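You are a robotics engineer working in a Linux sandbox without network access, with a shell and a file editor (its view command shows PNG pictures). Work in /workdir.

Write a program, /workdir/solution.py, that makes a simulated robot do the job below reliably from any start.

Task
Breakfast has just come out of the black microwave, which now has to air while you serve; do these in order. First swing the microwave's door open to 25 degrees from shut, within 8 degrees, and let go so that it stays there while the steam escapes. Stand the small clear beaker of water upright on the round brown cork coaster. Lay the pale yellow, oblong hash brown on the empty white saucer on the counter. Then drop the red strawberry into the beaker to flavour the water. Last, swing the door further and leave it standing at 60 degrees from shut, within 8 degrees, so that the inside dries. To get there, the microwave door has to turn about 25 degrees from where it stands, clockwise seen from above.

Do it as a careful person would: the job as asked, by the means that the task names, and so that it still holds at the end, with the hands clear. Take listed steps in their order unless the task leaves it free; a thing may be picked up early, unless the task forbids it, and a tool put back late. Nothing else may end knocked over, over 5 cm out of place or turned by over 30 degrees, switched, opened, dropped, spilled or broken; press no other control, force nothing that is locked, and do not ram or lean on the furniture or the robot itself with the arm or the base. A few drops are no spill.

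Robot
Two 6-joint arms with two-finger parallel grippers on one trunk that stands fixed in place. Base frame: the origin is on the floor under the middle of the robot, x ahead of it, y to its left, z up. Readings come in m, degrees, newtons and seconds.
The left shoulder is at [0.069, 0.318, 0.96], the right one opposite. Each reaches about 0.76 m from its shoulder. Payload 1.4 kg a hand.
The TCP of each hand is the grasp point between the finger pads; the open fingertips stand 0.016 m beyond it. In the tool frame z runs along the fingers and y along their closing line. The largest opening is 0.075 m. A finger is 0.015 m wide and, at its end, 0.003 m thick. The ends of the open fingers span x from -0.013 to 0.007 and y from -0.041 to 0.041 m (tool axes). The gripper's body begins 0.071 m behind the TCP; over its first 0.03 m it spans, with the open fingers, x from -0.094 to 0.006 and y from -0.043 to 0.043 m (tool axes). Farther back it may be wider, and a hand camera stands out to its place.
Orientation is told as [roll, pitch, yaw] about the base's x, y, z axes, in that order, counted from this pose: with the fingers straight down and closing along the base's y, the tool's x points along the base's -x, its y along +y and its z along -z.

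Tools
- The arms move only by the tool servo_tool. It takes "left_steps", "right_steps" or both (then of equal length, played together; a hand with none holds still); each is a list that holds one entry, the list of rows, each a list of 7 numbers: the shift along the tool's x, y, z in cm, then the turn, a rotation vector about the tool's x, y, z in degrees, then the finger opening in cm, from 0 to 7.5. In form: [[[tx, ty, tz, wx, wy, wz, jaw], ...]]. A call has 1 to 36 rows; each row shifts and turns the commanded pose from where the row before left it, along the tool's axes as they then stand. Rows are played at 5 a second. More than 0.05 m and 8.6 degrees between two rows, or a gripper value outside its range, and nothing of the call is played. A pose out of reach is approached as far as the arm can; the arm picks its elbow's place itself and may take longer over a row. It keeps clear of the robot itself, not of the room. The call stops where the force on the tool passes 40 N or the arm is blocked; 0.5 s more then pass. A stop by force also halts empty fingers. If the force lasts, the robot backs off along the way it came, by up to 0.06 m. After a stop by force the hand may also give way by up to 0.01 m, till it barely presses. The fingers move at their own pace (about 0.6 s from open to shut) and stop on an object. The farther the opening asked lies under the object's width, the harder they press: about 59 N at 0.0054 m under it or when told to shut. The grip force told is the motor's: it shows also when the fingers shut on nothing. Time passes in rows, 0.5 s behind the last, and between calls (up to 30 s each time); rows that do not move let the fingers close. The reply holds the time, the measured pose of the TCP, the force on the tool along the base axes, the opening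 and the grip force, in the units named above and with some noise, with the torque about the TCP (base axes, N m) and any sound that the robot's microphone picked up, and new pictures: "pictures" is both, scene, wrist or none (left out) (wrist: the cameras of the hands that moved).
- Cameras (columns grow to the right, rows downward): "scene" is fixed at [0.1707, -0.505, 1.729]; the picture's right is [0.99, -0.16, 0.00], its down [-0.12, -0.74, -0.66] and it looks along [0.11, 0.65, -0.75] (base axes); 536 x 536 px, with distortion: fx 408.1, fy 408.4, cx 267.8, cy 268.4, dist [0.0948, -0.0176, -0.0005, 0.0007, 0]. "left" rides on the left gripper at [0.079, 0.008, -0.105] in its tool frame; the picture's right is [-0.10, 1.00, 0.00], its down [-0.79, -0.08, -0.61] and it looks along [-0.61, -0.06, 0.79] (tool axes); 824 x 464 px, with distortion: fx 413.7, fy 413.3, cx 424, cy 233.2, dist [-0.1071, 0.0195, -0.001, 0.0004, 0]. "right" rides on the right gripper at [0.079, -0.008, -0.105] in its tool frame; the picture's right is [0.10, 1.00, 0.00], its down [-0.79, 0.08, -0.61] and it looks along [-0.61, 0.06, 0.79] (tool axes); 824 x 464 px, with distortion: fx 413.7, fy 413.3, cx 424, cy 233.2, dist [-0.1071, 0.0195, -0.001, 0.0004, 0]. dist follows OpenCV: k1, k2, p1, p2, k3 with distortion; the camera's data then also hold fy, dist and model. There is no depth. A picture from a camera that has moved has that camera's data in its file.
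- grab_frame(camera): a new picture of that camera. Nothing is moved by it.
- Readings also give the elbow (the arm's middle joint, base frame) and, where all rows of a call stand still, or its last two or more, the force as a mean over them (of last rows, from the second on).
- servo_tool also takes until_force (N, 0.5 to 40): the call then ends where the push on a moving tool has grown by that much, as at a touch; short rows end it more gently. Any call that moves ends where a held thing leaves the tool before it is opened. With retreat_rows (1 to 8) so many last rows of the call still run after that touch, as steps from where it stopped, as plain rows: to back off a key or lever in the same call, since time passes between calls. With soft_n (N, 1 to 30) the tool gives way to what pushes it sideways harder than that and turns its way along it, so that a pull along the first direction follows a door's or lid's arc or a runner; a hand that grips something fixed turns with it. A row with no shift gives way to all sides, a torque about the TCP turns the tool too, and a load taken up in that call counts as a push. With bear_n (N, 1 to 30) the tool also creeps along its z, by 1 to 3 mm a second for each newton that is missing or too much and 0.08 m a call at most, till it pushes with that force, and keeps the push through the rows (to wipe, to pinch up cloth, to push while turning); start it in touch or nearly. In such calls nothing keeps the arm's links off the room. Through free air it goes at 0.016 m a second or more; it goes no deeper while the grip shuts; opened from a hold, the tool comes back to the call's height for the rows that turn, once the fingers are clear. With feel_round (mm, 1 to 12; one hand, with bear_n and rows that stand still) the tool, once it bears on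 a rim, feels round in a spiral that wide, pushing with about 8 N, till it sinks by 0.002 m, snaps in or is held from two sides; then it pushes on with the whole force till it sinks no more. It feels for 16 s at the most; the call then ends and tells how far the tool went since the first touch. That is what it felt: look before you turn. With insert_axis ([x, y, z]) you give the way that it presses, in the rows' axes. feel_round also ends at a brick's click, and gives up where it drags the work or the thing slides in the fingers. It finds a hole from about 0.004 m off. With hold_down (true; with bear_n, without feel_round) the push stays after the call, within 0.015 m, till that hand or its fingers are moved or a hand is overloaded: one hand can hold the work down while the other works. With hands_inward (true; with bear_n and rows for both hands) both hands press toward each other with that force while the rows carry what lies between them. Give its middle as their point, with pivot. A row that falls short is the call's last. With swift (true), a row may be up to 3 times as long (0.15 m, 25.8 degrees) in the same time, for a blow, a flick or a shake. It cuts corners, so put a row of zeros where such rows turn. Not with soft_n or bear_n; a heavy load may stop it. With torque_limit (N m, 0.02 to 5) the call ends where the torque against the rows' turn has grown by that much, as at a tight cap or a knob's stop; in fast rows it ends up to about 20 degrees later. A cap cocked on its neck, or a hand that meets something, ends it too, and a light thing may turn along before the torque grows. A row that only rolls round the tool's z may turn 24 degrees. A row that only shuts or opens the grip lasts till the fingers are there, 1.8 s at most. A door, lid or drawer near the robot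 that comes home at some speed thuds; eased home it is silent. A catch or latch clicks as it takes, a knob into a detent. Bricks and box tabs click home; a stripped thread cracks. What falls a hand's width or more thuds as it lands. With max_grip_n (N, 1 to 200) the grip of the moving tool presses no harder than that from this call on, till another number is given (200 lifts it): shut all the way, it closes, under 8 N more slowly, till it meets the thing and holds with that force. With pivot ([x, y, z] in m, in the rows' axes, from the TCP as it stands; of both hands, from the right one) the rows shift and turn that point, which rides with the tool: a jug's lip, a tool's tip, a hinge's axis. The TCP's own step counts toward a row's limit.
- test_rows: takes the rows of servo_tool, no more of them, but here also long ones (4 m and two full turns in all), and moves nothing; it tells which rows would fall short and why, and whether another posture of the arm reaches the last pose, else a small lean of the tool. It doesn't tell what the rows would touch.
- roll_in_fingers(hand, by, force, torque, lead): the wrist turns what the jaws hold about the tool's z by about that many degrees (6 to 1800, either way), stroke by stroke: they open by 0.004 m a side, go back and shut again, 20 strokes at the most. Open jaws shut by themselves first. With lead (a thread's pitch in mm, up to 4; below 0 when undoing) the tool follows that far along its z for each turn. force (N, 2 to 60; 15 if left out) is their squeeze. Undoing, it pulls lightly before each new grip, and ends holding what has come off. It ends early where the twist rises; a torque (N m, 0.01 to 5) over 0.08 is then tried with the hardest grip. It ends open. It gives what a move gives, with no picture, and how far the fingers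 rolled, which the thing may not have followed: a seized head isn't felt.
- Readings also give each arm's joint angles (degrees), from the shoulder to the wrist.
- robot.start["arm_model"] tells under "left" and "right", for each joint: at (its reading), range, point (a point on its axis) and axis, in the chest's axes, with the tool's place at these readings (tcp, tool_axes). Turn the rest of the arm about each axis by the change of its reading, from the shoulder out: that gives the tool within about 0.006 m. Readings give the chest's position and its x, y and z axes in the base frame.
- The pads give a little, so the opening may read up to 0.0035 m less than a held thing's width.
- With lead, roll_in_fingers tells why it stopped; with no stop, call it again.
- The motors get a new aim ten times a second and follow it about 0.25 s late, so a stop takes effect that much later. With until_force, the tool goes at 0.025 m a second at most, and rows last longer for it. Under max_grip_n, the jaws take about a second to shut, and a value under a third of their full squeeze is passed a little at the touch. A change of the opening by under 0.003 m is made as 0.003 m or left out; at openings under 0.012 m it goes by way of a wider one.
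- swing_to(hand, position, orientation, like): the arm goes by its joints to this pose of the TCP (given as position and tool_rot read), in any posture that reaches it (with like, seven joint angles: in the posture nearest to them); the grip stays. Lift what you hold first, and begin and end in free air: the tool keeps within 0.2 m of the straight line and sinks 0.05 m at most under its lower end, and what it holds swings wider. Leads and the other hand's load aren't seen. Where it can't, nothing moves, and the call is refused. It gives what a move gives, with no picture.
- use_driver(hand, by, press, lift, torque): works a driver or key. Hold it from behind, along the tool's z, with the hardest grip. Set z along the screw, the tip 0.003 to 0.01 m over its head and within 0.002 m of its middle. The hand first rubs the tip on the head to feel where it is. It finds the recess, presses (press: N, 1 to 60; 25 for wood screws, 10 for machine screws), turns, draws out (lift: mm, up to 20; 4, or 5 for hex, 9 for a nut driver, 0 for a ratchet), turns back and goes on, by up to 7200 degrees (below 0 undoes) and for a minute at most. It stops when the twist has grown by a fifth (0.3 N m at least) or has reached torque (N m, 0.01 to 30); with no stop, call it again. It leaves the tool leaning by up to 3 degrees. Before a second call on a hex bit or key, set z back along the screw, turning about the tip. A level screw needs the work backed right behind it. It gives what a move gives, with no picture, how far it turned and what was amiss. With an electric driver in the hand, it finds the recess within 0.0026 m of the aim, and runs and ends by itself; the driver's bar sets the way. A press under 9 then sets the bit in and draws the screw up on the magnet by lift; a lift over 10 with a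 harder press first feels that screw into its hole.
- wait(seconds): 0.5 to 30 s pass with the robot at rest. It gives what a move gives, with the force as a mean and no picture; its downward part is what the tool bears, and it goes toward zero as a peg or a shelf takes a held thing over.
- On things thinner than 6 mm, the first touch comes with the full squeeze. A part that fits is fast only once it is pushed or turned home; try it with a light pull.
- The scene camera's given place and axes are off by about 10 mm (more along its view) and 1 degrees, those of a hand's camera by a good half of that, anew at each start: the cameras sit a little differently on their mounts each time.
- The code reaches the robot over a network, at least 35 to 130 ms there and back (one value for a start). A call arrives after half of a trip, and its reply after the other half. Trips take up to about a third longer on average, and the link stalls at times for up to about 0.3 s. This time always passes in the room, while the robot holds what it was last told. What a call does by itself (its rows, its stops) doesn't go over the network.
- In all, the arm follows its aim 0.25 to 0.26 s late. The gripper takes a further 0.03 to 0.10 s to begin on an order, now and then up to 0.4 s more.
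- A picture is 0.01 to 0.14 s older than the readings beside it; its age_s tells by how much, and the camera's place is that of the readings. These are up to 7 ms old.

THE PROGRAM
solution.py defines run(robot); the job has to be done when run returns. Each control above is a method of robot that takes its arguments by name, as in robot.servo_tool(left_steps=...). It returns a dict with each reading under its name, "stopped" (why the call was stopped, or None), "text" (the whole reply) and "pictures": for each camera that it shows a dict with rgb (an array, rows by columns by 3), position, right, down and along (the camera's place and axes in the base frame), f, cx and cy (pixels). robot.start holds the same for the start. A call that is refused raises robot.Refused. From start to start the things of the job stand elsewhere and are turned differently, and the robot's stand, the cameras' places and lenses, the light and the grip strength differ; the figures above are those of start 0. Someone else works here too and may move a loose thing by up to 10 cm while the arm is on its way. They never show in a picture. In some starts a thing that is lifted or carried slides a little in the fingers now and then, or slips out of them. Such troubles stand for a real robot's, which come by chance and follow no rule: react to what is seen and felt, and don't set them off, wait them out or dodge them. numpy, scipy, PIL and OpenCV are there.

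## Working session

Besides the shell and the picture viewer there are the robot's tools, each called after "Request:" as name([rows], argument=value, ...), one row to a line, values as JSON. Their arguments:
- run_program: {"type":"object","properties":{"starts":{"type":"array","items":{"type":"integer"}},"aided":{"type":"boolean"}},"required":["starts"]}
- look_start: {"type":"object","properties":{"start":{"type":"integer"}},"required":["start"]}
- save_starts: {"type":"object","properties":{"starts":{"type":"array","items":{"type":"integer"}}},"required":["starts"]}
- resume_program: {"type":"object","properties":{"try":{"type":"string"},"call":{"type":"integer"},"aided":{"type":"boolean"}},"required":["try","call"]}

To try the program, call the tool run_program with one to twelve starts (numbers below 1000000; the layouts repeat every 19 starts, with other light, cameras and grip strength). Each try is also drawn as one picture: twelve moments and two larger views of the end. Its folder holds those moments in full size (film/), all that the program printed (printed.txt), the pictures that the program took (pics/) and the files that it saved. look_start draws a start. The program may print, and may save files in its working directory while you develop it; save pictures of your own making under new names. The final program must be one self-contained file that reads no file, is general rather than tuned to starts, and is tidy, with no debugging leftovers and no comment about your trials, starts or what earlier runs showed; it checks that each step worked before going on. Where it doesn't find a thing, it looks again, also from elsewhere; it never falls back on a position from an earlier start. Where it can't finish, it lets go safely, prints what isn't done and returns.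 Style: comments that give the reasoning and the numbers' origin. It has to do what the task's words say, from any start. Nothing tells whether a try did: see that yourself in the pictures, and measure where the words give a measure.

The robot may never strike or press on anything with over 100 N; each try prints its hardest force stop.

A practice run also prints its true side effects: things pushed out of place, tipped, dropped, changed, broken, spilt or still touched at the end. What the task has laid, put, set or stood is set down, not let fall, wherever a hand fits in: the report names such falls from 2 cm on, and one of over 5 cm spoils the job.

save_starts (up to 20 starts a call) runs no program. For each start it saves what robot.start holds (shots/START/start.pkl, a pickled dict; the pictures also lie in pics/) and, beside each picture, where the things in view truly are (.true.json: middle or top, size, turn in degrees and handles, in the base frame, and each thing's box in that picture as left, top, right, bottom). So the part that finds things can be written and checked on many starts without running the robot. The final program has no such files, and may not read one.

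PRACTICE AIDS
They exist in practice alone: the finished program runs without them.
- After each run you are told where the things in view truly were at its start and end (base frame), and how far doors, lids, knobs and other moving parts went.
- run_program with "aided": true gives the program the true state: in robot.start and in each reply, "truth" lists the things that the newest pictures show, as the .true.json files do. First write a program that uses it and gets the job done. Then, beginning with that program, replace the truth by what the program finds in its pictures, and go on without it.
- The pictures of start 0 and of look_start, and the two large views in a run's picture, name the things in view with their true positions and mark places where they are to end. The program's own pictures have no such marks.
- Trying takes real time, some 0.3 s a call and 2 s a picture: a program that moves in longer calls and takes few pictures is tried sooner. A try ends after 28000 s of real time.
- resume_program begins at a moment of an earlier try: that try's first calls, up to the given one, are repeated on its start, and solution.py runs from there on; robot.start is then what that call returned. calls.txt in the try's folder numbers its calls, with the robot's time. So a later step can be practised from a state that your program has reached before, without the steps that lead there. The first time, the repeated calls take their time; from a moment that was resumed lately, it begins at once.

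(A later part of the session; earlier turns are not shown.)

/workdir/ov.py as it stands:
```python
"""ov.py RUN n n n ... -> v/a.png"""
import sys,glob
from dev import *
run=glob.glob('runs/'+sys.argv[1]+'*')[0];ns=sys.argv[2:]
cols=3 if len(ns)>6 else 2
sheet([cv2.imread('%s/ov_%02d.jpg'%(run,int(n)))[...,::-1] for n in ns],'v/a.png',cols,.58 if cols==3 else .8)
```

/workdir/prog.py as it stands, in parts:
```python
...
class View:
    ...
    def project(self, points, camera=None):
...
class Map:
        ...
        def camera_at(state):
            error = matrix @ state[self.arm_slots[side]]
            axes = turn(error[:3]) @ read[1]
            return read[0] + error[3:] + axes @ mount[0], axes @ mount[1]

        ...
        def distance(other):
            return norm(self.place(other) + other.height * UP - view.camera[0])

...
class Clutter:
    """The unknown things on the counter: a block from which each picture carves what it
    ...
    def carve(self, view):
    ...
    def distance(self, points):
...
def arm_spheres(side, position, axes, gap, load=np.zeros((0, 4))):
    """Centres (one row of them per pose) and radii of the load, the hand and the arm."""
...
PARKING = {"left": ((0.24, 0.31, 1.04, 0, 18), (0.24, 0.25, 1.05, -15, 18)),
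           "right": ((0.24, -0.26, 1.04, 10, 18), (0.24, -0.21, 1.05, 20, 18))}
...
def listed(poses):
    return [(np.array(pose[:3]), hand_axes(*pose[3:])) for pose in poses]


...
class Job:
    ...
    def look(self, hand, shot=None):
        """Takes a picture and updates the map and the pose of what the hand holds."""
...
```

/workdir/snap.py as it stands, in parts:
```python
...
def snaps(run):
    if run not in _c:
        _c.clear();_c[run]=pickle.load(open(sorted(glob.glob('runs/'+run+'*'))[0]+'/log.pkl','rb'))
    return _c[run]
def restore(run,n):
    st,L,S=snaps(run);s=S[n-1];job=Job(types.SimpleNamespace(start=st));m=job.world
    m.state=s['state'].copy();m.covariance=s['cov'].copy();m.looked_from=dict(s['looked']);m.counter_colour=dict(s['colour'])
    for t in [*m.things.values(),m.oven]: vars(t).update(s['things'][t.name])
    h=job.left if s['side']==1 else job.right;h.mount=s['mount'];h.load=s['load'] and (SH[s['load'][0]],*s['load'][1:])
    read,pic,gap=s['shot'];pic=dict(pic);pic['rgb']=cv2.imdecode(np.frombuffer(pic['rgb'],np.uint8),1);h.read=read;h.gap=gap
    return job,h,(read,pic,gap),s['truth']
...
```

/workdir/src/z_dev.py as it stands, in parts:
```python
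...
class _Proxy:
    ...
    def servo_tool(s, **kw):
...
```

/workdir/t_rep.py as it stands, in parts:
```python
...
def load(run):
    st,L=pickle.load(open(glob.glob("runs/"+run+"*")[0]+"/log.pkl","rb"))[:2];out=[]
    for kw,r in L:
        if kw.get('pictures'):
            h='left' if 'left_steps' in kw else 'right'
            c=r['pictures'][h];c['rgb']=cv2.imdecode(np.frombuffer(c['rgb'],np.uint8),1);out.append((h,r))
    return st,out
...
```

```bash
cd /workdir && cat src/d_room.py; cat t_cov.py; cat snap.py
```

```text
# ---------------------------------------------------------------------------- obstacles

class Clutter:
    """The unknown things on the counter: a block from which each picture carves what it
    shows to be empty, namely the whole line of sight to every pixel of bare counter."""
    STEP = 0.005
    CORNER = np.array([0.33, -0.40, 0.0])  # z counts from the counter
    SIZE = (90, 146, 56)  # up to x = 0.78, to the microwave's side, and 0.28 high

    def __init__(self, world):
        self.world = world
        self.heights = np.full(self.SIZE[:2], self.SIZE[2])  # in steps
        self.field = None

    def carve(self, view):
        world = self.world
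        light, red, blue = view.channels
        shade = np.clip(light, -0.9, 0.15)
        bare = (light > -1.1) & (abs(red + 0.13 * shade) < 0.09) & (abs(blue - 0.17 * shade) < 0.09)
        # The erosion removes speckles, and leaves room for the error of the camera's place.
        bare = cv2.erode(bare.astype(np.uint8), np.ones((5, 5))) * view.free
        # The line of sight to a known thing is empty as far as that thing.
        empty_to = np.where(bare, 9.0, 0.0).astype(np.float32)
        cells = np.argwhere(np.arange(self.SIZE[2]) < self.heights[..., None])
        points = self.CORNER + (cells + 0.5) * self.STEP + world.level * UP
        empty = np.zeros(len(cells), bool)
        for thing in world.standing():
            corners = world.points(thing.shape)
            if thing.fresh and view.depth(corners).min() > 0.03:
                empty_to = np.maximum(empty_to, view.cover(corners) * view.free
                                      * np.float32(np.median(view.depth(corners))))
            foot = cv2.convexHull(corners[:, :2].astype(np.float32))
            low = np.flatnonzero((cells[:, 2] == 0) & (norm((points - corners.mean(axis=0))[:, :2]) < 0.08))
            empty[low] |= np.array([cv2.pointPolygonTest(foot, tuple(point), True) > -0.006
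                                    for point in points[low, :2]], bool)
        column, row = np.round(view.project(points)).astype(int).T
        depth = view.depth(points)
        inside = (column >= 0) & (column < view.size[0]) & (row >= 0) & (row < view.size[1]) & (depth > 0.03)
        empty[inside] |= depth[inside] < empty_to[row[inside], column[inside]]
        # Things stand on the counter, so a column ends at its lowest empty cell.
        np.minimum.at(self.heights, tuple(cells[empty, :2].T), cells[empty, 2])
        self.field = None

    def distance(self, points):
        if self.field is None:
            heights = ndimage.grey_opening(self.heights, 3)  # no thing is thinner than 3 steps
            solid = np.arange(self.SIZE[2]) < heights[..., None]
            self.field = (ndimage.distance_transform_edt(~solid) - 0.5) * self.STEP
        cells = (points - self.CORNER - self.world.level * UP) / self.STEP - 0.5
        within = np.clip(cells, 0, np.array(self.SIZE) - 1)
        inner = ndimage.map_coordinates(self.field, np.moveaxis(within, -1, 0), order=1)
        return np.where(inner > 0, np.hypot(inner, norm(cells - within) * self.STEP),
                        inner + norm(cells - within) * self.STEP)


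def box_distance(points, low, high):
    beyond = np.maximum(np.subtract(low, points), np.subtract(points, high))
    return norm(np.maximum(beyond, 0)) + np.minimum(beyond.max(axis=-1), 0)


def post_distance(points, foot, radius, height):
    """Distance to an upright cylinder."""
    offset = points - foot
    return box_distance(np.stack([norm(offset[..., :2]), offset[..., 2]], axis=-1),
                        [-1, 0], [radius, height])


# The kitchen in the microwave's axes (low and high corner), measured in the scene pictures.
FURNITURE = (
    OVEN_BOX,
    ([-0.023, -0.462, 0.14], [0.0, -0.42, 0.184]),  # the microwave's dial
    ([0.05, -2.0, 0.37], [1.0, 1.0, 2.0]),  # wall cabinet
    ([-0.08, -2.0, 0.26], [1.0, -1.15, 2.0]),  # shelf in the right corner
    ([-0.14, 0.0, 0.0], [1.0, 1.0, 0.16]),  # what stands left of the microwave
    ([-2.0, 0.12, -1.0], [1.0, 1.0, 2.0]),  # left wall
    ([-2.0, -0.6, -1.0], [-0.60, 1.0, 0.36]),  # stove and kettle behind the left arm
)
COUNTER_BOX = ([-0.185, -2.0, -1.0], [1.0, 1.0, 0.0])
# The robot's own stand (base frame): the plate under the arms and the camera mast.
ROBOT_STAND = (([-0.3, -0.5, 0.0], [0.13, 0.5, 0.9]), ([-0.03, -0.03, 0.0], [0.03, 0.03, 2.0]))

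# The hand as spheres (x, y, z, radius) in tool axes, from the given sizes and from pictures.
# A finger's sections: z, far edge x (the near edge is at 0.007) and thickness.
FINGER_SECTIONS = ((0.0145, -0.005, 0.003), (0.007, -0.011, 0.005), (-0.003, -0.020, 0.007),
                   (-0.018, -0.030, 0.011), (-0.033, -0.039, 0.017), (-0.048, -0.052, 0.022))
FINGER_SPHERES = np.array([[x, thick / 2, z, thick / 2] for z, far, thick in FINGER_SECTIONS
                           for x in (0.007 - thick / 2, far + thick / 2)]
                          + [[-0.005, 0.012, -0.064, 0.012], [-0.08, 0.006, -0.062, 0.008]])
BODY_SPHERES = np.array([[x, y, -0.082, 0.022] for x in (-0.075, -0.044, -0.013) for y in (-0.024, 0.024)]
                        + [[-0.088, y, z, 0.01] for y in (-0.037, 0.037) for z in (-0.069, -0.095)]
                        + [[-0.044, 0, -0.125, 0.036], [-0.044, 0, -0.166, 0.036],  # wrist motors
                           [0.02, 0, -0.12, 0.022], [0.055, 0, -0.12, 0.022], [0.091, 0, -0.118, 0.029]])


def arm_spheres(side, position, axes, gap, load=np.zeros((0, 4))):
    """Centres (one row of them per pose) and radii of the load, the hand and the arm."""
    finger = FINGER_SPHERES + [0, gap / 2, 0, 0]
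    tool = np.concatenate([load, finger, finger * [1, -1, 1, 1], BODY_SPHERES])
    chain = Chain(side, joints_for(side, position, axes))
    links = [(chain.wrist - 0.06 * chain.flap, 0.04), (chain.knuckle, 0.04)]
    links += [(chain.knuckle + share * (chain.bend - chain.knuckle), 0.036) for share in (0.2, 0.4, 0.6, 0.8)]
    links += [(chain.elbow + share * (chain.shoulder - chain.elbow), 0.045) for share in (0, 0.25, 0.5, 0.75, 1)]
    centres = np.concatenate([position[:, None] + tool[:, :3] @ np.swapaxes(axes, 1, 2),
                              np.stack([centre for centre, _ in links], axis=1)], axis=1)
    return centres, np.concatenate([tool[:, 3], [radius for _, radius in links]])


def load_spheres(shape, position, axes):
    """A held thing at this pose in the tool, as small spheres on its surface."""
    points = shape.points[::max(len(shape.points) // 24, 1)] @ axes.T + position
    if shape is BEAKER:  # its points are two rings, so the wall between them is added
        points = np.concatenate([points, (points[:12] + points[12:]) / 2])
    return np.concatenate([points, np.full((len(points), 1), 0.001)], axis=1)


class Room:
    """Answers how far an arm is from everything that it must not touch."""
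    # Before the microwave is found, it is taken to stand as near as the arms have room for.
    NEAREST_OVEN = (np.array([0.42, 0.80, COUNTER_HEIGHT]), np.eye(3))

    def __init__(self, world):
        self.world = world
        self.clutter = None

    def distance(self, points, without, door_angles):
        world = self.world
        hinge, axes = world.pose(OVEN) if world.oven.known else self.NEAREST_OVEN
        local = (points - hinge) @ axes
        parts = [box_distance(local, *box) for box in FURNITURE]
        on_door = local @ about_z(-door_angles)
        parts.append(box_distance(on_door, *DOOR_BOX))
        if HANDLE not in without:
            parts.append(post_distance(on_door, HANDLE_AT + HANDLE_FOOT * UP, HANDLE_RADIUS,
                                       HANDLE_TOP - HANDLE_FOOT))
        for thing in world.standing():
            if thing.shape not in without:
                position, turned = world.pose(thing.shape)
                corners = thing.shape.points
                parts.append(box_distance((points - position) @ turned, corners.min(axis=0), corners.max(axis=0))
                             if thing.shape is HASH_BROWN
                             else post_distance(points, position, thing.shape.radius, thing.shape.height))
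        # Before the survey, anything as tall as the beaker may stand anywhere on the counter.
        parts.append(self.clutter.distance(points) if self.clutter else
                     box_distance(local, COUNTER_BOX[0], [1.0, 1.0, BEAKER.height]))
        return np.min(parts, axis=0), box_distance(local, *COUNTER_BOX)

    def clearance(self, hand, position, axes, gap=None, load=None, without=(), door_angles=None):
        """The least distance for each tool pose.

        The fingers and their load are meant to come close to the counter, so for them it
        counts as 0.015 farther away than it is, as long as they are above it.
        """
        load = hand.load_spheres() if load is None else load
        centres, radii = arm_spheres(hand.side, position, axes, hand.gap if gap is None else gap, load)
        door_angles = self.world.door_angle if door_angles is None else door_angles
        others, counter = self.distance(centres, without, door_angles)
        counter = counter - radii
        gripping = len(load) + 2 * len(FINGER_SPHERES)
        counter[:, :gripping] += 0.015 * (counter[:, :gripping] > -0.004)
        parts = [others - radii, counter]
        # The robot itself: its stand, the other arm, and the hand against its own upper arm.
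        parts += [box_distance(centres[:, :-2], *box) - radii[:-2] for box in ROBOT_STAND]
        other_centres, other_radii = hand.other.spheres()
        thick = other_radii > 0.01
        parts += [norm(centres - centre) - radii - radius - 0.02
                  for centre, radius in zip(other_centres[0, thick], other_radii[thick])]
        parts += [norm(centres[:, :-11] - centres[:, link, None]) - radii[:-11] - radii[link]
                  for link in (-1, -2, -3, -4)]
        return np.min([part.min(axis=1) for part in parts], axis=0)
from snap import *
import time
run=sys.argv[1];S=snaps(run)[2];job,h,shot,T=restore(run,1);w=job.world;views=[]
for n in range(1,8):
    j2,h2,shot,T=restore(run,n);h=job.left if h2.side==1 else job.right;h.mount=h2.mount;h.read=h2.read;views.append(job.look(h,shot))
job.room.clutter=Clutter(w);state=w.state.copy()
for slots in w.arm_slots.values(): state[slots[-6:]]=0
for v in views: v.camera=v.camera_at(state);job.room.clutter.carve(v)
for h in job.hands: h.read=h.wanted=listed(PARKING[h.name])[0]
w.doubt_door(25,.5)
print({t.name:w.place(t.shape)[:2].round(2).tolist() for t in w.things.values()})
shape={'b':BEAKER,'h':HASH_BROWN,'s':STRAWBERRY}[sys.argv[2]]
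if shape is not BEAKER: w.put(w.things[BEAKER],w.place(COASTER),0,.001);w.things[BEAKER].lift=.006
if shape is STRAWBERRY: w.put(w.things[HASH_BROWN],w.place(SAUCER),0,.001);w.things[HASH_BROWN].lift=.013
ys={'b':np.arange(.12,-.3,-.035),'h':np.arange(.36,-.02,-.03),'s':np.arange(.3,-.16,-.035)}[sys.argv[2]]
print('     ',*['%4.0f'%(y*100) for y in ys]);t0=time.time()
for x in np.arange(.63,.31,-.04):
    row=[]
    for y in ys:
        c=''
        for hd in ([0,45,90,135] if shape is not BEAKER else [0]):
            w.put(w.things[shape],[x,y],hd,.001)
            if job.room.distance(w.points(shape)+.002*UP,[shape],25)[0].min()<.008: c+='#';continue
            p=job.grasp_plans(shape);c+=p[0][0].name[0] if p else '.'
        row.append('%4s'%c)
    print('%.2f '%x,*row,flush=True)
print(time.time()-t0)
"""restore the map before a logged look and redo the look with the present code"""
import sys,glob,types
from dev import *
from prog import *
import prog
NAME={'cork coaster':COASTER,'side saucer':SAUCER,'hash brown':HASH_BROWN,'strawberry':STRAWBERRY,'water beaker':BEAKER}
SH={s.name:s for s in LOOSE_THINGS}
_c={}
def snaps(run):
    if run not in _c:
        _c.clear();_c[run]=pickle.load(open(sorted(glob.glob('runs/'+run+'*'))[0]+'/log.pkl','rb'))
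    return _c[run]
def restore(run,n):
    st,L,S=snaps(run);s=S[n-1];job=Job(types.SimpleNamespace(start=st));m=job.world
    m.state=s['state'].copy();m.covariance=s['cov'].copy();m.looked_from=dict(s['looked']);m.counter_colour=dict(s['colour'])
    for t in [*m.things.values(),m.oven]: vars(t).update(s['things'][t.name])
    h=job.left if s['side']==1 else job.right;h.mount=s['mount'];h.load=s['load'] and (SH[s['load'][0]],*s['load'][1:])
    read,pic,gap=s['shot'];pic=dict(pic);pic['rgb']=cv2.imdecode(np.frombuffer(pic['rgb'],np.uint8),1);h.read=read;h.gap=gap
    return job,h,(read,pic,gap),s['truth']
def redo(run,n):
    job,h,shot,T=restore(run,n);v=job.look(h,shot);return job,h,v,T
def g(a,k=150,o=60): return np.clip(a*k+o,0,255).astype('uint8')
def desc(v): return ' '.join('%s v%.1f s%.2f f%.1f x%.0f|'%(s.shape.name[:4],s.visible,s.support,s.filled,s.surprise) for s in v.sightings)
def dots(v,ss,im=None):
    im=np.array(v.picture['rgb']).copy() if im is None else np.dstack([im]*3)
    for s in ss:
        for part in s.shape.parts: cv2.polylines(im,[(cv2.convexHull(v.project(part@s.axes.T+s.position).astype(np.float32))*16).astype(np.int32)],True,(0,255,255),1,cv2.LINE_AA,4)
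        for e in getattr(s,'edges',[]): cv2.circle(im,tuple(int(x) for x in e*16),24,(0,255,0),-1,cv2.LINE_AA,4)
    return im
def held_err(job,h,T):
    sh,p,A=h.load;n=[k for k in NAME if NAME[k] is sh][0]
    return ((np.array(T[n]['centre'])-h.pose[0]-h.pose[1]@(p+A@(sh.points.min(0)+sh.points.max(0))/2))*1000).round()
```

```bash
cd /workdir && python ov.py 010_start16 2 3 4 17 18 19 && ls v
```

```text
a.png
b.png
m.png
m0.png
m12.png
m18.png
m6.png
w.png
z.png
```

View /workdir/v/a.png

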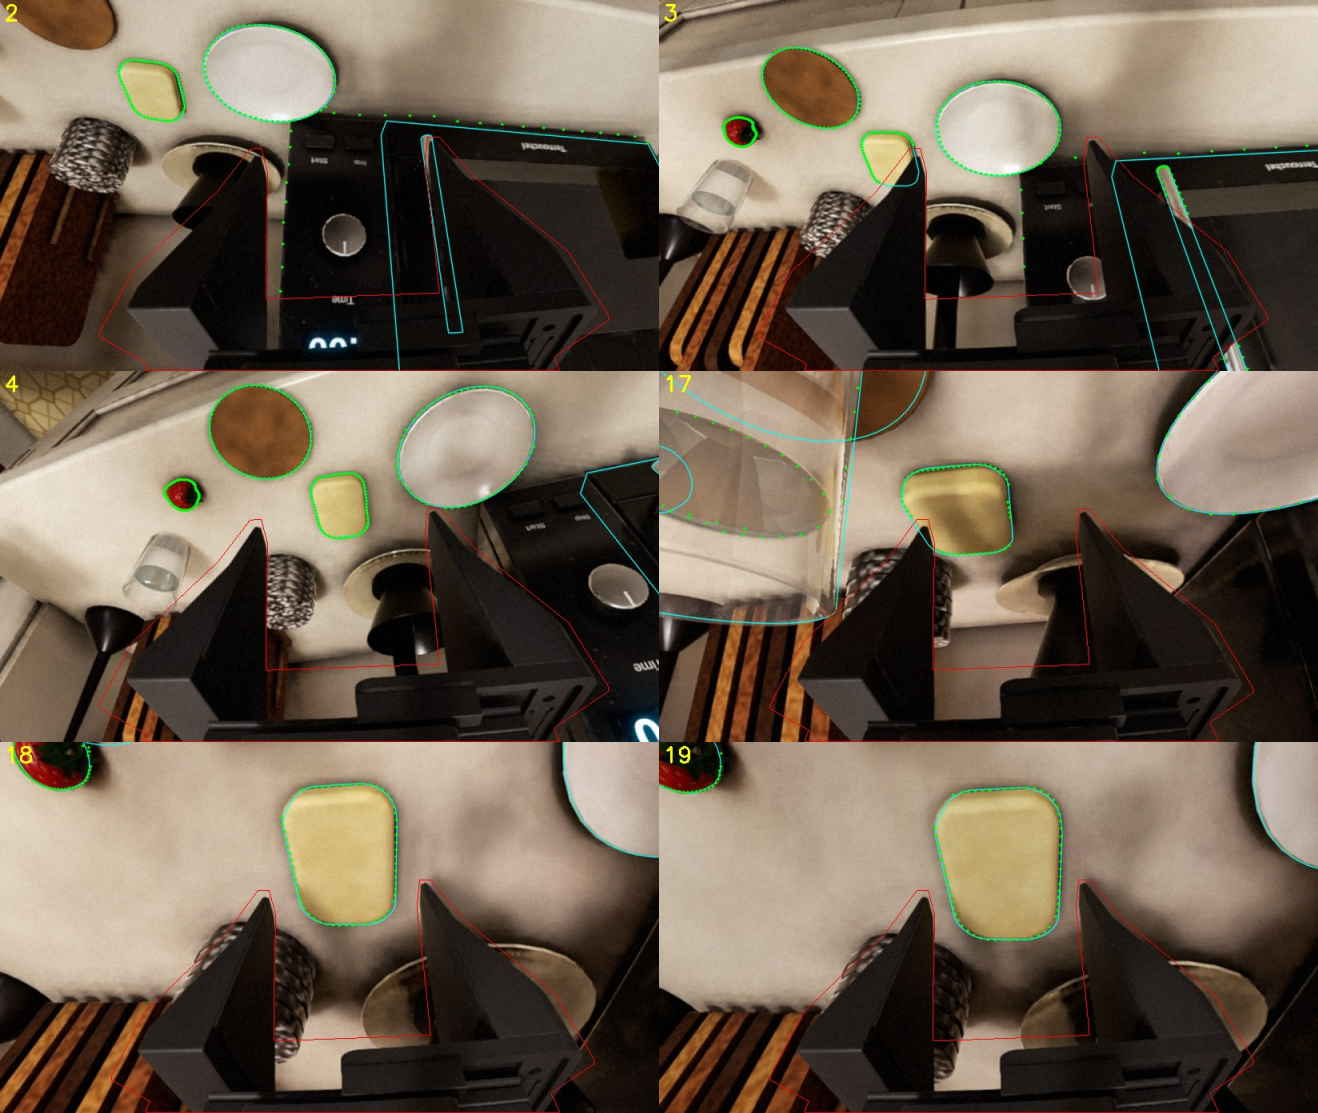

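```bash
cd /workdir && cat >> snap.py <<'EOF'
def replay(run,upto,survey=8):
    """the job with its clutter after look upto (map taken from the log's snapshots)"""
    S=snaps(run)[2];views=[];job=None
    for n in range(1,upto+1):
        j,h,shot,T=restore(run,n)
        if job is not None and job.room.clutter: j.room.clutter=job.room.clutter;j.room.clutter.world=j.world
        job=j;v=job.look(h,shot);views.append(v)
        if n==survey:
            w=job.world;job.room.clutter=Clutter(w);state=w.state.copy()
            for slots in w.arm_slots.values(): state[slots[-6:]]=0
            for u in views:
                # views refer to their own map
                u.camera=u.camera_at(state);job.room.clutter.carve(u)
    h.other.read=listed(PARKING[h.other.name])[0]
    return job,h,v,T
EOF
cat > tmp_a.py <<'EOF'
from snap import *
job,h,v,T=replay('010_start16',19)
c=job.room.clutter;H=ndimage.grey_opening(c.heights,3)
xs=c.CORNER[0]+(np.arange(c.SIZE[0])+.5)*.005;ys=c.CORNER[1]+(np.arange(c.SIZE[1])+.5)*.005
J=[j for j in range(c.SIZE[1]-1,0,-2) if .05<ys[j]<.33]
print('     ',*['%3.0f'%(ys[j]*100) for j in J])
for i in range(60,20,-2): print('%.3f'%xs[i],*['%3.0f'%(H[i,j]*.5) for j in J])
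for n in T:
    if 'drip' in n or n=='saucer': print(T[n])
for n in (19,20):
    j,h2,shot,T=restore('010_start16',n);p,R=h2.pose
    cen,rad=arm_spheres(1,p[None],R[None],.068)
    d=c.distance(cen)[0]-rad;i=np.argsort(d)[:5];print(p,[(k,cen[0,k].round(3),rad[k],d[k].round(3)) for k in i])
EOF
python tmp_a.py
```

```text
       33  32  31  30  29  28  27  26  25  24  23  22  21  20  19  18  17  16  15  14  13  12  11  10   9   8   7   6
0.633   0   0   0   0   0   0   2   3   9   9  10  18  18   4   0   0   0   0   0   0   0   0   0   0   0   0   0   0
0.623   0   0   0   0   0   0   3   4  10  10  10  28  28   4   0   0   0   0   0   0   0   0   0   0   0   0   0   0
0.613   0   0   0   0   0   0   4   4  10  10  10  28  28  18   4   0   0   0   0   0   0   0   0   0   0   0   0   0
0.603   0   0   0   0   0   0   0  10  10  10  10  11  18  18  10   0   0   0   0   0   0   0   0   0   0   0   0   0
0.593   0   0   0   0   0   0   0  10  10  10  11  11  28  19  10   0   0   0   0   0   0   0   0   0   0   0   0   0
0.583   0   0   0   0   0   0   0  10  11  11  12  12  28  19   0   0   0   0   0   0   0   0   0   0   0   0   0   0
0.573   0   0   0   0   0   0   0   2  12  12  12  12  12  10   0   0   0   0   0   0   0   0   0   0   0   0   0   0
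0.562   0   0   0   0   0   0   0   2  12  12  12  12  10   0   0   0   0   0   0   0   0   0   0   0   0   0   0   0
0.552   0   0   0   0   0   0   0   2  12  12   0   0   0   0   0   0   0   0   0   0   0   0   0   0   0   0   5   4
0.542   0   0   0   0   0   0   0   0   0   0   0   0   0   0   0   0   0   0   0   0   0   0   0   0   1   6   6   4
0.532   0   0   0   0   0   0   0   0   0   0   0   0   0   0   0   0   0   0   0   0   0   0   0   1   6   7   6   1
0.522   0   0   0   0   0   0   0   0   0   0   0   0   0   0   0   0   0   0   0   0   0   0   0   6   8   8   5   1
0.512   1   0   0   0   0   0   0   0   0   0   0   0   0   0   0   0   0   0   0   0   0   0   0   6   8   8   2   2
0.503   2   0   0   0   0   0   0   0   0   0   0   0   0   0   0   0   0   0   0   0   0   0   0   6   8   8   4   8
0.493   2   1   0   0   0   0   0   0   0   0   0   0   0   0   0   0   0   0   0   0   0   0   0   3   8   4   8   8
0.483   3   1   0   0   0   0   0   0   0   0   0   0   0   0   0   0   0   0   0   0   0   0   0   0   4   5  10  10
0.473   3   0   0   0   0   0   0   0   0   0   0   0   0   0   0   0   0   0   0   0   0   0   0   0   0   5  10  10
0.463   0   0   0   0   0   0   0   0   0   0   0   0   0   0   0   0   0   0   0   0   0   0   0   0   0   0  10  10
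0.453   0   0   0   0   0   0   0   0   0   0   0   0   0   0   0   0   0   0   0   0   0   0   0   0   0   0   0   0
0.443   0   0   0   0   0   0   0   0   0   0   0   0   0   0   0   0   0   0   0   0   0   0   0   0   0   0   0   0
{'name': 'saucer', 'centre': [0.566, 0.22, 0.863], 'size': [0.17, 0.162, 0.026], 'yaw': -80.0, 'tilt': 0, 'foot_top_z': [0.85, 0.876]}
{'name': 'coffee dripper', 'centre': [0.571, 0.218, 0.946], 'size': [0.127, 0.11, 0.173], 'yaw': -20.0, 'tilt': 0, 'foot_top_z': [0.859, 1.032]}
[0.4253 0.1485 0.8941] [(np.int64(25), array([0.456, 0.105, 0.95 ]), np.float64(0.011), np.float64(0.025)), (np.int64(27), array([0.494, 0.107, 0.967]), np.float64(0.008), np.float64(0.031)), (np.int64(23), array([0.447, 0.107, 0.934]), np.float64(0.0085), np.float64(0.031)), (np.int64(34), array([0.502, 0.11 , 0.975]), np.float64(0.01), np.float64(0.037)), (np.int64(21), array([0.443, 0.109, 0.918]), np.float64(0.0055), np.float64(0.038))]
[0.4342 0.1473 0.8883] [(np.int64(25), array([0.462, 0.104, 0.946]), np.float64(0.011), np.float64(0.021)), (np.int64(23), array([0.455, 0.106, 0.929]), np.float64(0.0085), np.float64(0.027)), (np.int64(27), array([0.499, 0.106, 0.965]), np.float64(0.008), np.float64(0.028)), (np.int64(21), array([0.451, 0.108, 0.913]), np.float64(0.0055), np.float64(0.032)), (np.int64(19), array([0.446, 0.109, 0.897]), np.float64(0.0035), np.float64(0.032))]
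```

```bash
cd /workdir && cat > tmp_a.py <<'EOF'
from snap import *
run='010_start16'
st,L,S=snaps(run)
ims=[]
for n in (3,6,7,8,17,18):
    j,h,(read,pic,gap),T=restore(run,n);v=j.look(h,(read,pic,gap))
    P=np.array([[.571,.218,z] for z in (.86,.946,1.032)]);px=v.project(P)
    im=np.clip((pic['rgb']/255.)**.55*255,0,255).astype('uint8').copy()
    for p in px: cv2.circle(im,tuple(int(x) for x in p),3,(0,255,0),-1)
    c=px[1] if n<17 else px[0]
    M=np.array([[-1.6,0,220+1.6*c[0]],[0,-1.6,220+1.6*c[1]]])
    ims.append(cv2.warpAffine(im,M,(440,440)))
sc=cv2.imdecode(np.frombuffer(st['pictures']['scene']['rgb'],np.uint8),1)
sc=np.clip((sc/255.)**.55*255,0,255).astype('uint8')
a=np.vstack([np.hstack(ims[:3]),np.hstack(ims[3:])])
b=cv2.resize(sc[170:330,290:410],(660,880),interpolation=cv2.INTER_CUBIC)
cv2.imwrite('v/a.png',np.hstack([a,b])[...,::-1])
EOF
python tmp_a.py
```

```text
(no output)
```

View /workdir/v/a.png

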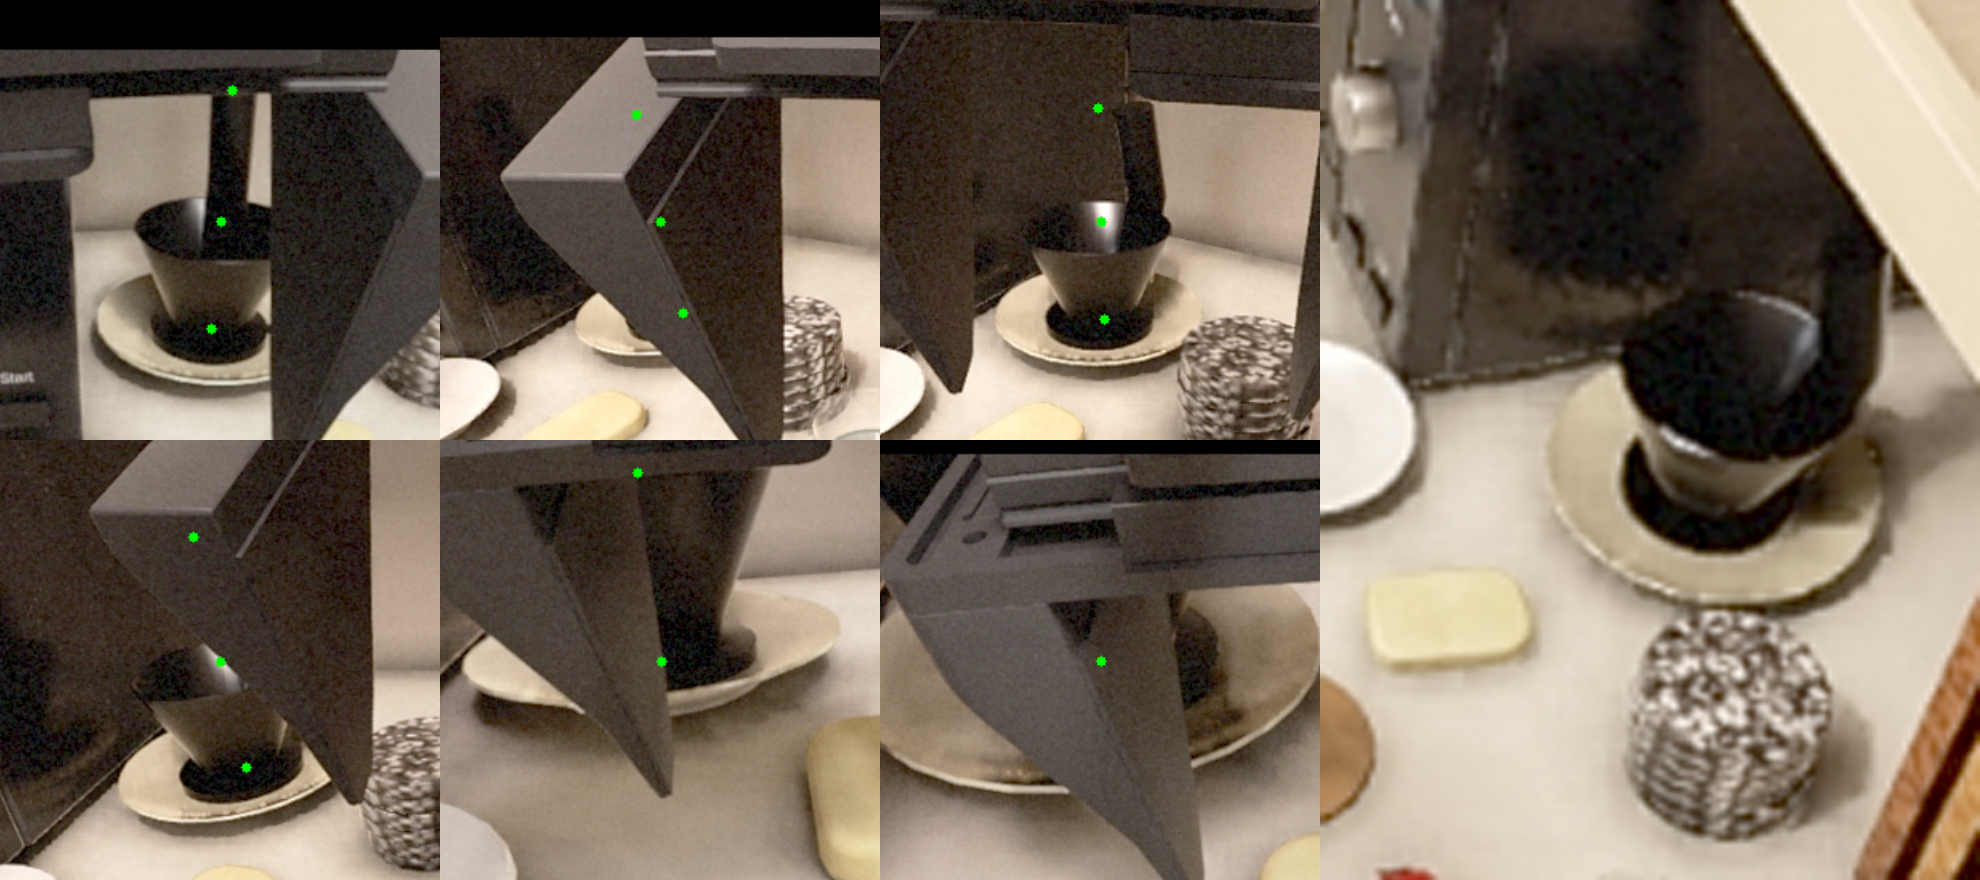

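```bash
cd /workdir && sed -n '/pick_up strawberry/,/pull_door/p' runs/010_start14/log.txt | head -70 | cut -c1-220; echo; sed -n 138,152p runs/008_start9/log.txt | cut -c1-200; python - <<'EOF'
import json,glob
for s in range(19):
    T={}
    for f in glob.glob(f'shots/{s}/**/*.true.json',recursive=True):
        d=json.load(open(f)); d=d if isinstance(d,list) else d.get('things',d)
        for t in d: T[t['name']]=t
    print(s,{k:T[k]['centre'][:2] for k in T if k in('saucer','coffee dripper','stone coaster','microwave door') or 'funnel' in k})
EOF
```

```text
>> pick_up strawberry
 #93 t180.1 l n9 jaw7.5 [0.2435 0.3111 1.0412] err [ 1.9 -0.9  0.2] 0.4 F [1.5, -0.2, 1.8] gap 0.0749 0.1   
 #94 t184.2 r n17 jaw7.5 [ 0.4521 -0.0117  0.9078] err [-2.  -0.9  2. ] 0.2 F [-7.0, -3.5, -1.5] gap 0.0746 0.1   
 #95 t186.2 r n2 jaw5.5 [ 0.4516 -0.0105  0.9067] err [-2.5  0.3  0.9] 0.5 F [-4.6, -2.8, -2.1] gap 0.0568 0.1   
 #96 t187.4 r n2 jaw5.5 [ 0.4516 -0.0104  0.9068] err [-2.5  0.4  1. ] 0.6 F [-5.7, -3.4, -1.5] gap 0.0568 0.1   
 #97 t188.2 r n1 jaw5.5 [ 0.4516 -0.0104  0.9068] err [-2.5  0.4  1. ] 0.6 F [-5.6, -3.1, -1.2] gap 0.0568 0.0   
LOOK 23 r lev 0.8494 door 24.2 coas v0.5 s1.00 f0.9 x4[0, -1]| stra v1.0 s1.00 f1.0 x5[1, -2]| beak v0.9 s0.93 f0.3 x9[1, -3]|  
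 #98 t190.4 r n5 jaw5.5 [ 0.4514 -0.0018  0.8915] err [-1.3  0.   2.4] 0.2 F [-1.3, -0.3, 1.1] gap 0.0568 0.1 {'until_force': 22.0}  
 #99 t191.2 r n1 jaw5.5 [ 0.4536 -0.0012  0.8892] err [0.9 0.6 0.1] 0.2 F [-10.2, -5.2, -1.7] gap 0.0568 0.1   
 #100 t192.1 r n1 jaw5.5 [ 0.4536 -0.0012  0.8894] err [0.9 0.6 0.3] 0.2 F [-3.6, -0.9, 0.4] gap 0.0568 0.1   
LOOK 24 r lev 0.8496 door 24.2 coas v0.3 s1.00 f1.0 x1[0, -1]| stra v1.0 s0.98 f0.9 x3[1, -2]| beak v0.7 s0.98 f0.3 x3[1, -2]|  
 #101 t194.4 r n5 jaw5.5 [0.4489 0.0076 0.8684] err [-0.2 -0.9 -0.7] 0.3 F [0.6, -0.8, 1.7] gap 0.0568 0.0 {'until_force': 22.0}  
 #102 t195.2 r n1 jaw5.5 [0.4488 0.0076 0.8684] err [-0.3 -0.9 -0.7] 0.3 F [0.7, -0.1, 0.5] gap 0.0568 0.1   
LOOK 25 r lev 0.8496 door 24.2 stra v1.0 s0.84 f0.8 x4[1, -1]|  
 #103 t197.0 r n3 jaw5.5 [0.4489 0.0099 0.8668] err [ 0.6 -0.1 -0.9] 0.2 F [5.3, 2.3, 3.2] gap 0.0568 0.0 {'until_force': 22.0}  
 #104 t198.5 r n2 jaw4.4 [0.4494 0.0115 0.8666] err [ 1.1  1.5 -1.1] 0.3 F [5.6, 1.3, 2.8] gap 0.0446 0.0   
JAW 0 right true [0.4484 0.0108 0.869 ] h110 t30 lean-0 z-level 0.0194
 #105 t202.2 r n10 jaw0.0 [0.4492 0.0117 0.8664] err [ 0.9  1.7 -1.3] 0.5 F [1.8, 0.3, 1.5] gap 0.0264 5.4 {'max_grip_n': 3.0}  
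 #106 t204.9 r n10 jaw0.0 [0.4492 0.0117 0.8664] err [ 0.9  1.7 -1.3] 0.5 F [-0.1, 1.3, 1.1] gap 0.0264 4.8 {'max_grip_n': 3.0}  
>> set_down 
 #107 t206.5 r n5 jaw0.0 [0.4482 0.0114 0.8897] err [-1.1 -0.2 -1.7] 0.6 F [-6.5, -4.4, -2.1] gap 0.0264 5.3   
 #108 t207.4 r n1 jaw0.0 [0.4482 0.0115 0.8898] err [-1.1 -0.1 -1.6] 0.6 F [-5.8, -3.6, -1.6] gap 0.0264 5.2   
LOOK 26 r lev 0.8494 door 24.2 coas v0.3 s1.00 f0.9 x2[1, -1]|  HELD strawberry [ 6.8 -0.7 20.1] rot [ -4.   4. 115.] v0.5 s0.63 true [array([ 0., -0.,  1.])]
 #109 t216.5 r n36 jaw0.0 [0.3756 0.0306 0.9783] err [  3.3 -74.4   2.8] 16.1 F [-6.9, -7.1, -3.9] gap 0.0264 5.4   
 #110 t218.7 r n7 jaw0.0 [0.3714 0.1031 0.9755] err [-0.9 -1.9 -0. ] 0.5 F [-9.7, -8.8, -5.7] gap 0.0264 5.6   
 #111 t219.5 r n1 jaw0.0 [0.3712 0.1033 0.9757] err [-1.1 -1.7  0.2] 0.5 F [-4.4, -4.5, -2.0] gap 0.0264 5.6   
LOOK 27 r lev 0.8495 door 23.9 sauc v0.4 s1.00 f0.4 x1[-2, -2]| hash v0.4 s1.00 f0.9 x4[0, 0]| beak v0.8 s0.98 f0.3 x0[1, -2]| door v0.3 s1.00 f0.9 x2|  HELD strawberry [ 6.5 -2.1 20.5] rot [  1.   0. 101.] v0.5 s0.56 tr
>> let_go 
 #112 t221.5 r n5 jaw0.0 [0.3704 0.1055 0.9689] err [-1.5  1.   0.4] 0.6 F [-3.7, -2.6, -1.6] gap 0.0264 6.0   
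 #113 t222.3 r n1 jaw0.0 [0.3724 0.1039 0.9602] err [ 0.5 -0.6 -8.3] 0.8 F [-2.7, -2.3, -2.0] gap 0.0264 5.6   
 #114 t223.3 r n1 jaw0.0 [0.3723 0.1036 0.9683] err [ 0.4 -0.9 -0.2] 0.2 F [4.3, 3.4, 0.9] gap 0.0264 5.3   
 #115 t224.9 r n5 jaw0.0 [0.3715 0.1052 0.9572] err [-0.4  0.6 -0.2] 0.4 F [5.2, 5.3, 1.9] gap 0.0264 5.6   
JAW 0.041 right true [0.3675 0.1061 0.9599] h105 t33 lean0 z-level 0.1105
 #116 t226.4 r n2 jaw4.1 [0.3719 0.1048 0.9569] err [ 0.   0.2 -0.5] 0.4 F [0.5, 0.5, 0.6] gap 0.0413 0.0   
 #117 t228.7 r n8 jaw4.1 [0.3787 0.0809 0.9939] err [ 0.6  0.5 -3.9] 0.4 F [2.0, 2.6, 1.4] gap 0.0413 0.1   
 #118 t229.9 r n2 jaw7.5 [0.3774 0.0798 0.9963] err [-0.7 -0.6 -1.5] 0.7 F [1.5, 1.8, 1.1] gap 0.0749 0.0   
>> confirm 
 #119 t230.8 r n1 jaw7.5 [0.3774 0.0798 0.9962] err [-0.7 -0.6 -1.6] 0.8 F [0.7, 1.3, 0.5] gap 0.0749 0.1   
LOOK 28 r lev 0.8496 door 23.8 sauc v0.5 s0.74 f0.8 x11[-1, -3]| hash v0.9 s1.00 f0.9 x2[0, -1]| beak v0.8 s0.80 f-0.1 x2[1, -3]| door v0.3 s1.00 f0.8 x1| LOST ['strawberry'] 
RED 0.063
>> pull_door 

LOOK 23 l lev 0.8481 door 23.9 sauc v0.5 s0.91 f0.8 x0[-2, -4]|  HELD hash brown [-3.1 -0.6 22.6] rot [ 3. -4. 90.] v0.7 s0.80 true [array([-0., -1.,  6.])]
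 #96 t161.8 l n36 jaw0.0 [0.4736 0.1569 0.9198] err [  73.6 -105.8   13. ] 29.8 F [5.1, -1.4, 1.8] gap 0.0243 0.1  stopped in row 32 (left hand): the held thing left the tool; the commanded pose is no
!! set_down the left arm was stopped: stopped in row 32 (left hand): the held thing left the tool; the commanded pose is now the measured one
>> recover 
JAW 0 left true [0.4726 0.1601 0.9176] h16 t8 lean-0 z-level 0.0694
 #97 t162.7 l n2 jaw0.0 [0.4736 0.1572 0.9195] err [ 0.   0.3 -0.3] 0.1 F [1.3, 0.3, 1.7] gap 0.0087 0.1   
 #98 t163.7 l n2 jaw0.0 [0.4737 0.1573 0.9196] err [ 0.1  0.4 -0.2] 0.1 F [1.5, 0.1, 0.7] gap 0.0 41.5   
 #99 t165.6 l n6 jaw0.0 [0.471  0.1594 0.973 ] err [-2.5  1.7 -2.3] 0.7 F [-14.5, 4.9, -7.6] gap 0.0 40.8   the left forearm leant on something, up to 16 N
JAW 0.075 left true [0.4702 0.1622 0.971 ] h16 t7 lean0 z-level 0.1229
 #100 t166.9 l n2 jaw7.5 [0.4695 0.1588 0.9728] err [-4.   1.1 -2.5] 0.9 F [-11.5, 3.3, -6.0] gap 0.075 0.0   the left forearm leant on something, up to 26 N
>> confirm 
 #101 t167.7 l n1 jaw7.5 [0.4695 0.1588 0.9728] err [-4.   1.1 -2.5] 0.9 F [-11.4, 3.4, -5.5] gap 0.075 0.1   the left forearm leant on something, up to 26 N
LOOK 24 l lev 0.8480 door 23.9 sauc v0.5 s1.00 f1.0 x1[-2, -3]| hash v1.0 s0.98 f0.9 x0[1, -2]|  
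>> pick_up hash brown
 #102 t171.2 l n13 jaw7.5 [0.2418 0.3127 1.0439] err [0.4 0.4 0.1] 0.3 F [2.3, -2.2, 2.6] gap 0.075 0.0   the left forearm leant on something, up to 26 N
0 {'microwave door': [0.493, 0.626], 'funnel': [0.611, -0.273]}
1 {'microwave door': [0.493, 0.626], 'stone coaster': [0.568, 0.064], 'saucer': [0.627, 0.22]}
2 {'microwave door': [0.493, 0.626], 'funnel': [0.612, -0.273], 'saucer': [0.629, 0.22], 'stone coaster': [0.571, 0.064]}
3 {'microwave door': [0.493, 0.626], 'funnel': [0.633, -0.287], 'saucer': [0.65, 0.206], 'stone coaster': [0.589, 0.05]}
4 {'microwave door': [0.493, 0.676], 'funnel': [0.593, -0.223], 'stone coaster': [0.549, 0.115], 'saucer': [0.611, 0.27]}
5 {'microwave door': [0.493, 0.676], 'funnel': [0.6, -0.223], 'stone coaster': [0.557, 0.114], 'saucer': [0.618, 0.27]}
6 {'microwave door': [0.493, 0.626], 'funnel': [0.668, -0.273], 'stone coaster': [0.627, 0.064]}
7 {'microwave door': [0.493, 0.626], 'funnel': [0.658, -0.273], 'saucer': [0.675, 0.22], 'stone coaster': [0.615, 0.064]}
8 {'microwave door': [0.493, 0.626], 'stone coaster': [0.565, 0.064], 'saucer': [0.623, 0.22]}
9 {'microwave door': [0.493, 0.626]}
10 {'microwave door': [0.493, 0.626], 'funnel': [0.633, -0.257]}
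11 {'microwave door': [0.443, 0.676], 'funnel': [0.62, -0.223]}
12 {'microwave door': [0.443, 0.626], 'funnel': [0.599, -0.273]}
13 {'microwave door': [0.493, 0.626], 'saucer': [0.676, 0.22], 'stone coaster': [0.617, 0.064], 'coffee dripper': [0.681, 0.218]}
14 {'microwave door': [0.493, 0.626], 'funnel': [0.599, -0.273], 'saucer': [0.616, 0.22], 'stone coaster': [0.555, 0.064]}
15 {'microwave door': [0.493, 0.626], 'funnel': [0.599, -0.273], 'saucer': [0.616, 0.22], 'stone coaster': [0.556, 0.064]}
16 {'microwave door': [0.443, 0.626], 'funnel': [0.548, -0.273]}
17 {'microwave door': [0.493, 0.676], 'funnel': [0.61, -0.223]}
18 {'microwave door': [0.493, 0.676], 'funnel': [0.6, -0.223]}
```

```bash
cd /workdir; cat > tmp_a.py <<'EOF'
import pickle, numpy as np, glob
for d in sorted(glob.glob('runs/00[7-9]_*')+glob.glob('runs/01*')):
    try: start, calls, snaps = pickle.load(open(d+'/log.pkl','rb'))
    except Exception as e: continue
    out=[]
    for n,(kw,r) in enumerate(calls):
        if kw.get('max_grip_n',99)<8 and calls[n-1][0].get('max_grip_n',99)>8:
            h='left' if 'left_steps' in kw else 'right'
            f=[calls[k][1][h+'_grip_force'] for k in range(n,min(n+8,len(calls)))]
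            out.append('%s %.1fN %.0f->%.1f F%.1f/%.1f'%(h[0],kw['max_grip_n'],calls[n-1][1][h+'_finger_gap']*1000,r[h+'_finger_gap']*1000,f[0],np.median(f[1:])))
    print(d[5:],' | '.join(out))
EOF
python tmp_a.py; cat > solution.py <<'EOF'
import numpy as np
def run(robot):
    def go(jaw, n, dz=0, **k):
        r = robot.servo_tool(right_steps=[[[0,0,dz,0,0,0,jaw]]*n], **k)
        return r
    r = go(0, 10, max_grip_n=3.0); print(r['right_finger_gap'], r['right_grip_force'])
    r = go(0, 10, max_grip_n=3.0); print(r['right_finger_gap'], r['right_grip_force'])
    go(5.5, 2); go(5.5, 6, -0.8)
EOF
```

```text
007_start0 l 3.0N 68->53.4 F3.6/2.9 | r 3.0N 54->31.3 F5.3/5.7
007_start3 l 3.0N 68->53.4 F1.8/2.3 | l 3.0N 54->31.3 F6.0/5.2
008_start13 
008_start3 l 3.0N 68->52.7 F5.1/4.8 | l 3.0N 53->32.0 F3.5/3.3
008_start6 
008_start9 l 3.0N 68->53.4 F2.2/2.1 | l 3.0N 69->51.7 F6.1/6.1 | l 3.0N 55->31.5 F4.3/4.1
009_start1 l 3.0N 68->52.5 F4.6/4.0 | l 3.0N 54->30.0 F4.5/4.5
009_start11 
009_start12 l 3.0N 68->53.0 F5.3/4.8 | l 3.0N 56->31.6 F3.5/3.6
009_start13 l 3.0N 68->53.4 F2.7/2.3 | l 3.0N 54->32.3 F2.6/2.6
009_start4 l 3.0N 68->53.1 F2.5/2.5 | r 3.0N 54->31.1 F4.8/4.8
009_start5 l 3.0N 68->53.1 F2.3/2.0 | l 3.0N 54->28.3 F17.6/5.1
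009_start6 l 3.0N 68->53.3 F3.7/3.5 | r 3.0N 57->29.0 F18.6/5.2
009_start8 l 3.0N 68->51.9 F5.8/5.3 | l 3.0N 54->31.3 F4.9/5.2
010_start11 l 3.0N 68->51.4 F6.2/6.3 | l 3.0N 44->31.6 F3.3/3.8
010_start14 l 3.0N 68->52.8 F1.8/2.0 | r 3.0N 45->26.4 F5.4/5.4
010_start15 l 3.0N 68->53.4 F1.3/7.0 | l 3.0N 44->32.3 F2.5/2.0
010_start16 l 3.0N 68->0.0 F27.9/0.0 | l 3.0N 69->53.3 F2.7/3.2
010_start17 l 3.0N 68->53.2 F2.6/2.4 | l 3.0N 44->31.5 F3.2/3.5
010_start18 l 3.0N 68->52.5 F3.7/3.6 | l 3.0N 66->51.5 F6.7/6.7 | l 3.0N 44->32.0 F4.9/4.6
010_start5 l 3.0N 68->51.7 F6.5/6.1 | l 3.0N 44->31.3 F3.1/3.4
010_start6 l 3.0N 68->53.3 F4.6/3.9 | l 3.0N 44->31.7 F2.7/2.5
```

Request:
resume_program(try="010_start14", call=104)

```text
start 14: the program ran to its end; ended at 208 s after 4 calls; force stops 0; side effects: strawberry broken; picture: runs/011_start14/film.png
truly, at the start (base frame, m): microwave door middle [0.493, 0.626, 1.006], turned to 0.0 degrees (shut 0.0, open 100.0); water beaker middle [0.38, -0.186, 0.89], turned 94.0 degrees; cork coaster middle [0.367, 0.107, 0.853], turned -169.0 degrees; hash brown middle [0.481, 0.18, 0.858], turned -90.0 degrees; side saucer middle [0.374, 0.292, 0.863], turned -2.0 degrees; strawberry middle [0.447, 0.011, 0.865], turned 123.0 degrees; microwave start button middle [0.477, 0.355, 0.901], slid to -0.0 (shut 0.0, open 0.002); microwave stop button middle [0.477, 0.399, 0.901], slid to -0.0 (shut 0.0, open 0.002); microwave time dial middle [0.468, 0.377, 1.012], turned to 0.0 degrees (shut 0.0, open 330.0); funnel middle [0.599, -0.273, 0.97], turned -90.0 degrees; saucer middle [0.616, 0.22, 0.863], turned -80.0 degrees; stone coaster middle [0.554, 0.067, 0.888], turned -90.0 degrees; stone coaster middle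 [0.554, 0.067, 0.877], turned -90.0 degrees; stone coaster middle [0.555, 0.065, 0.899], turned -90.0 degrees; stone coaster middle [0.554, 0.065, 0.91], turned -90.0 degrees; stone coaster middle [0.555, 0.064, 0.866], turned -90.0 degrees
truly, at the end (base frame, m): microwave door middle [0.411, 0.638, 1.006], turned to 24.8 degrees (shut 0.0, open 100.0); water beaker middle [0.369, 0.109, 0.896], turned 93.0 degrees; cork coaster middle [0.367, 0.107, 0.853], turned -169.0 degrees; hash brown middle [0.372, 0.294, 0.873], turned 151.0 degrees; side saucer middle [0.374, 0.292, 0.863], turned -2.0 degrees; strawberry middle [0.449, 0.011, 0.865], turned 121.0 degrees; stone coaster middle [0.554, 0.065, 0.91], turned -90.0 degrees; stone coaster middle [0.555, 0.065, 0.899], turned -90.0 degrees; stone coaster middle [0.554, 0.067, 0.888], turned -90.0 degrees; stone coaster middle [0.554, 0.067, 0.877], turned -90.0 degrees; stone coaster middle [0.555, 0.064, 0.866], turned -90.0 degrees; stone coaster middle [0.557, 0.064, 0.855], turned -90.0 degrees; serving board middle [0.676, -0.056, 0.961], turned -90.0 degrees; microwave time dial middle [0.468, 0.377, 1.012], turned to 0.0 degrees (shut 0.0, open 330.0); serving board middle [0.676, -0.024, 0.987], turned -90.0 degrees; serving board middle [0.676, -0.088, 0.968], turned -90.0 degrees
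truly, parts that move: microwave door turns from 0 (shut) to 100 (open) degrees: 0 at the start, 0 to 24.8 on the way, 24.8 at the end; microwave start button slides from 0 (shut) to 2 (open) mm: -0 at the start, -0 to -0 on the way, -0 at the end; microwave stop button slides from 0 (shut) to 2 (open) mm: -0 at the start, -0 to -0 on the way, -0 at the end; microwave time dial turns from 0 (shut) to 330 (open) degrees: 0 at the start, 0 to 0 on the way, 0 at the end; microwave turntable turns from 0 (shut) to 90 (open) degrees: 0 at the start, 0 to 0 on the way, 0 at the end
0.0264 5.2
0.0264 5.5
```

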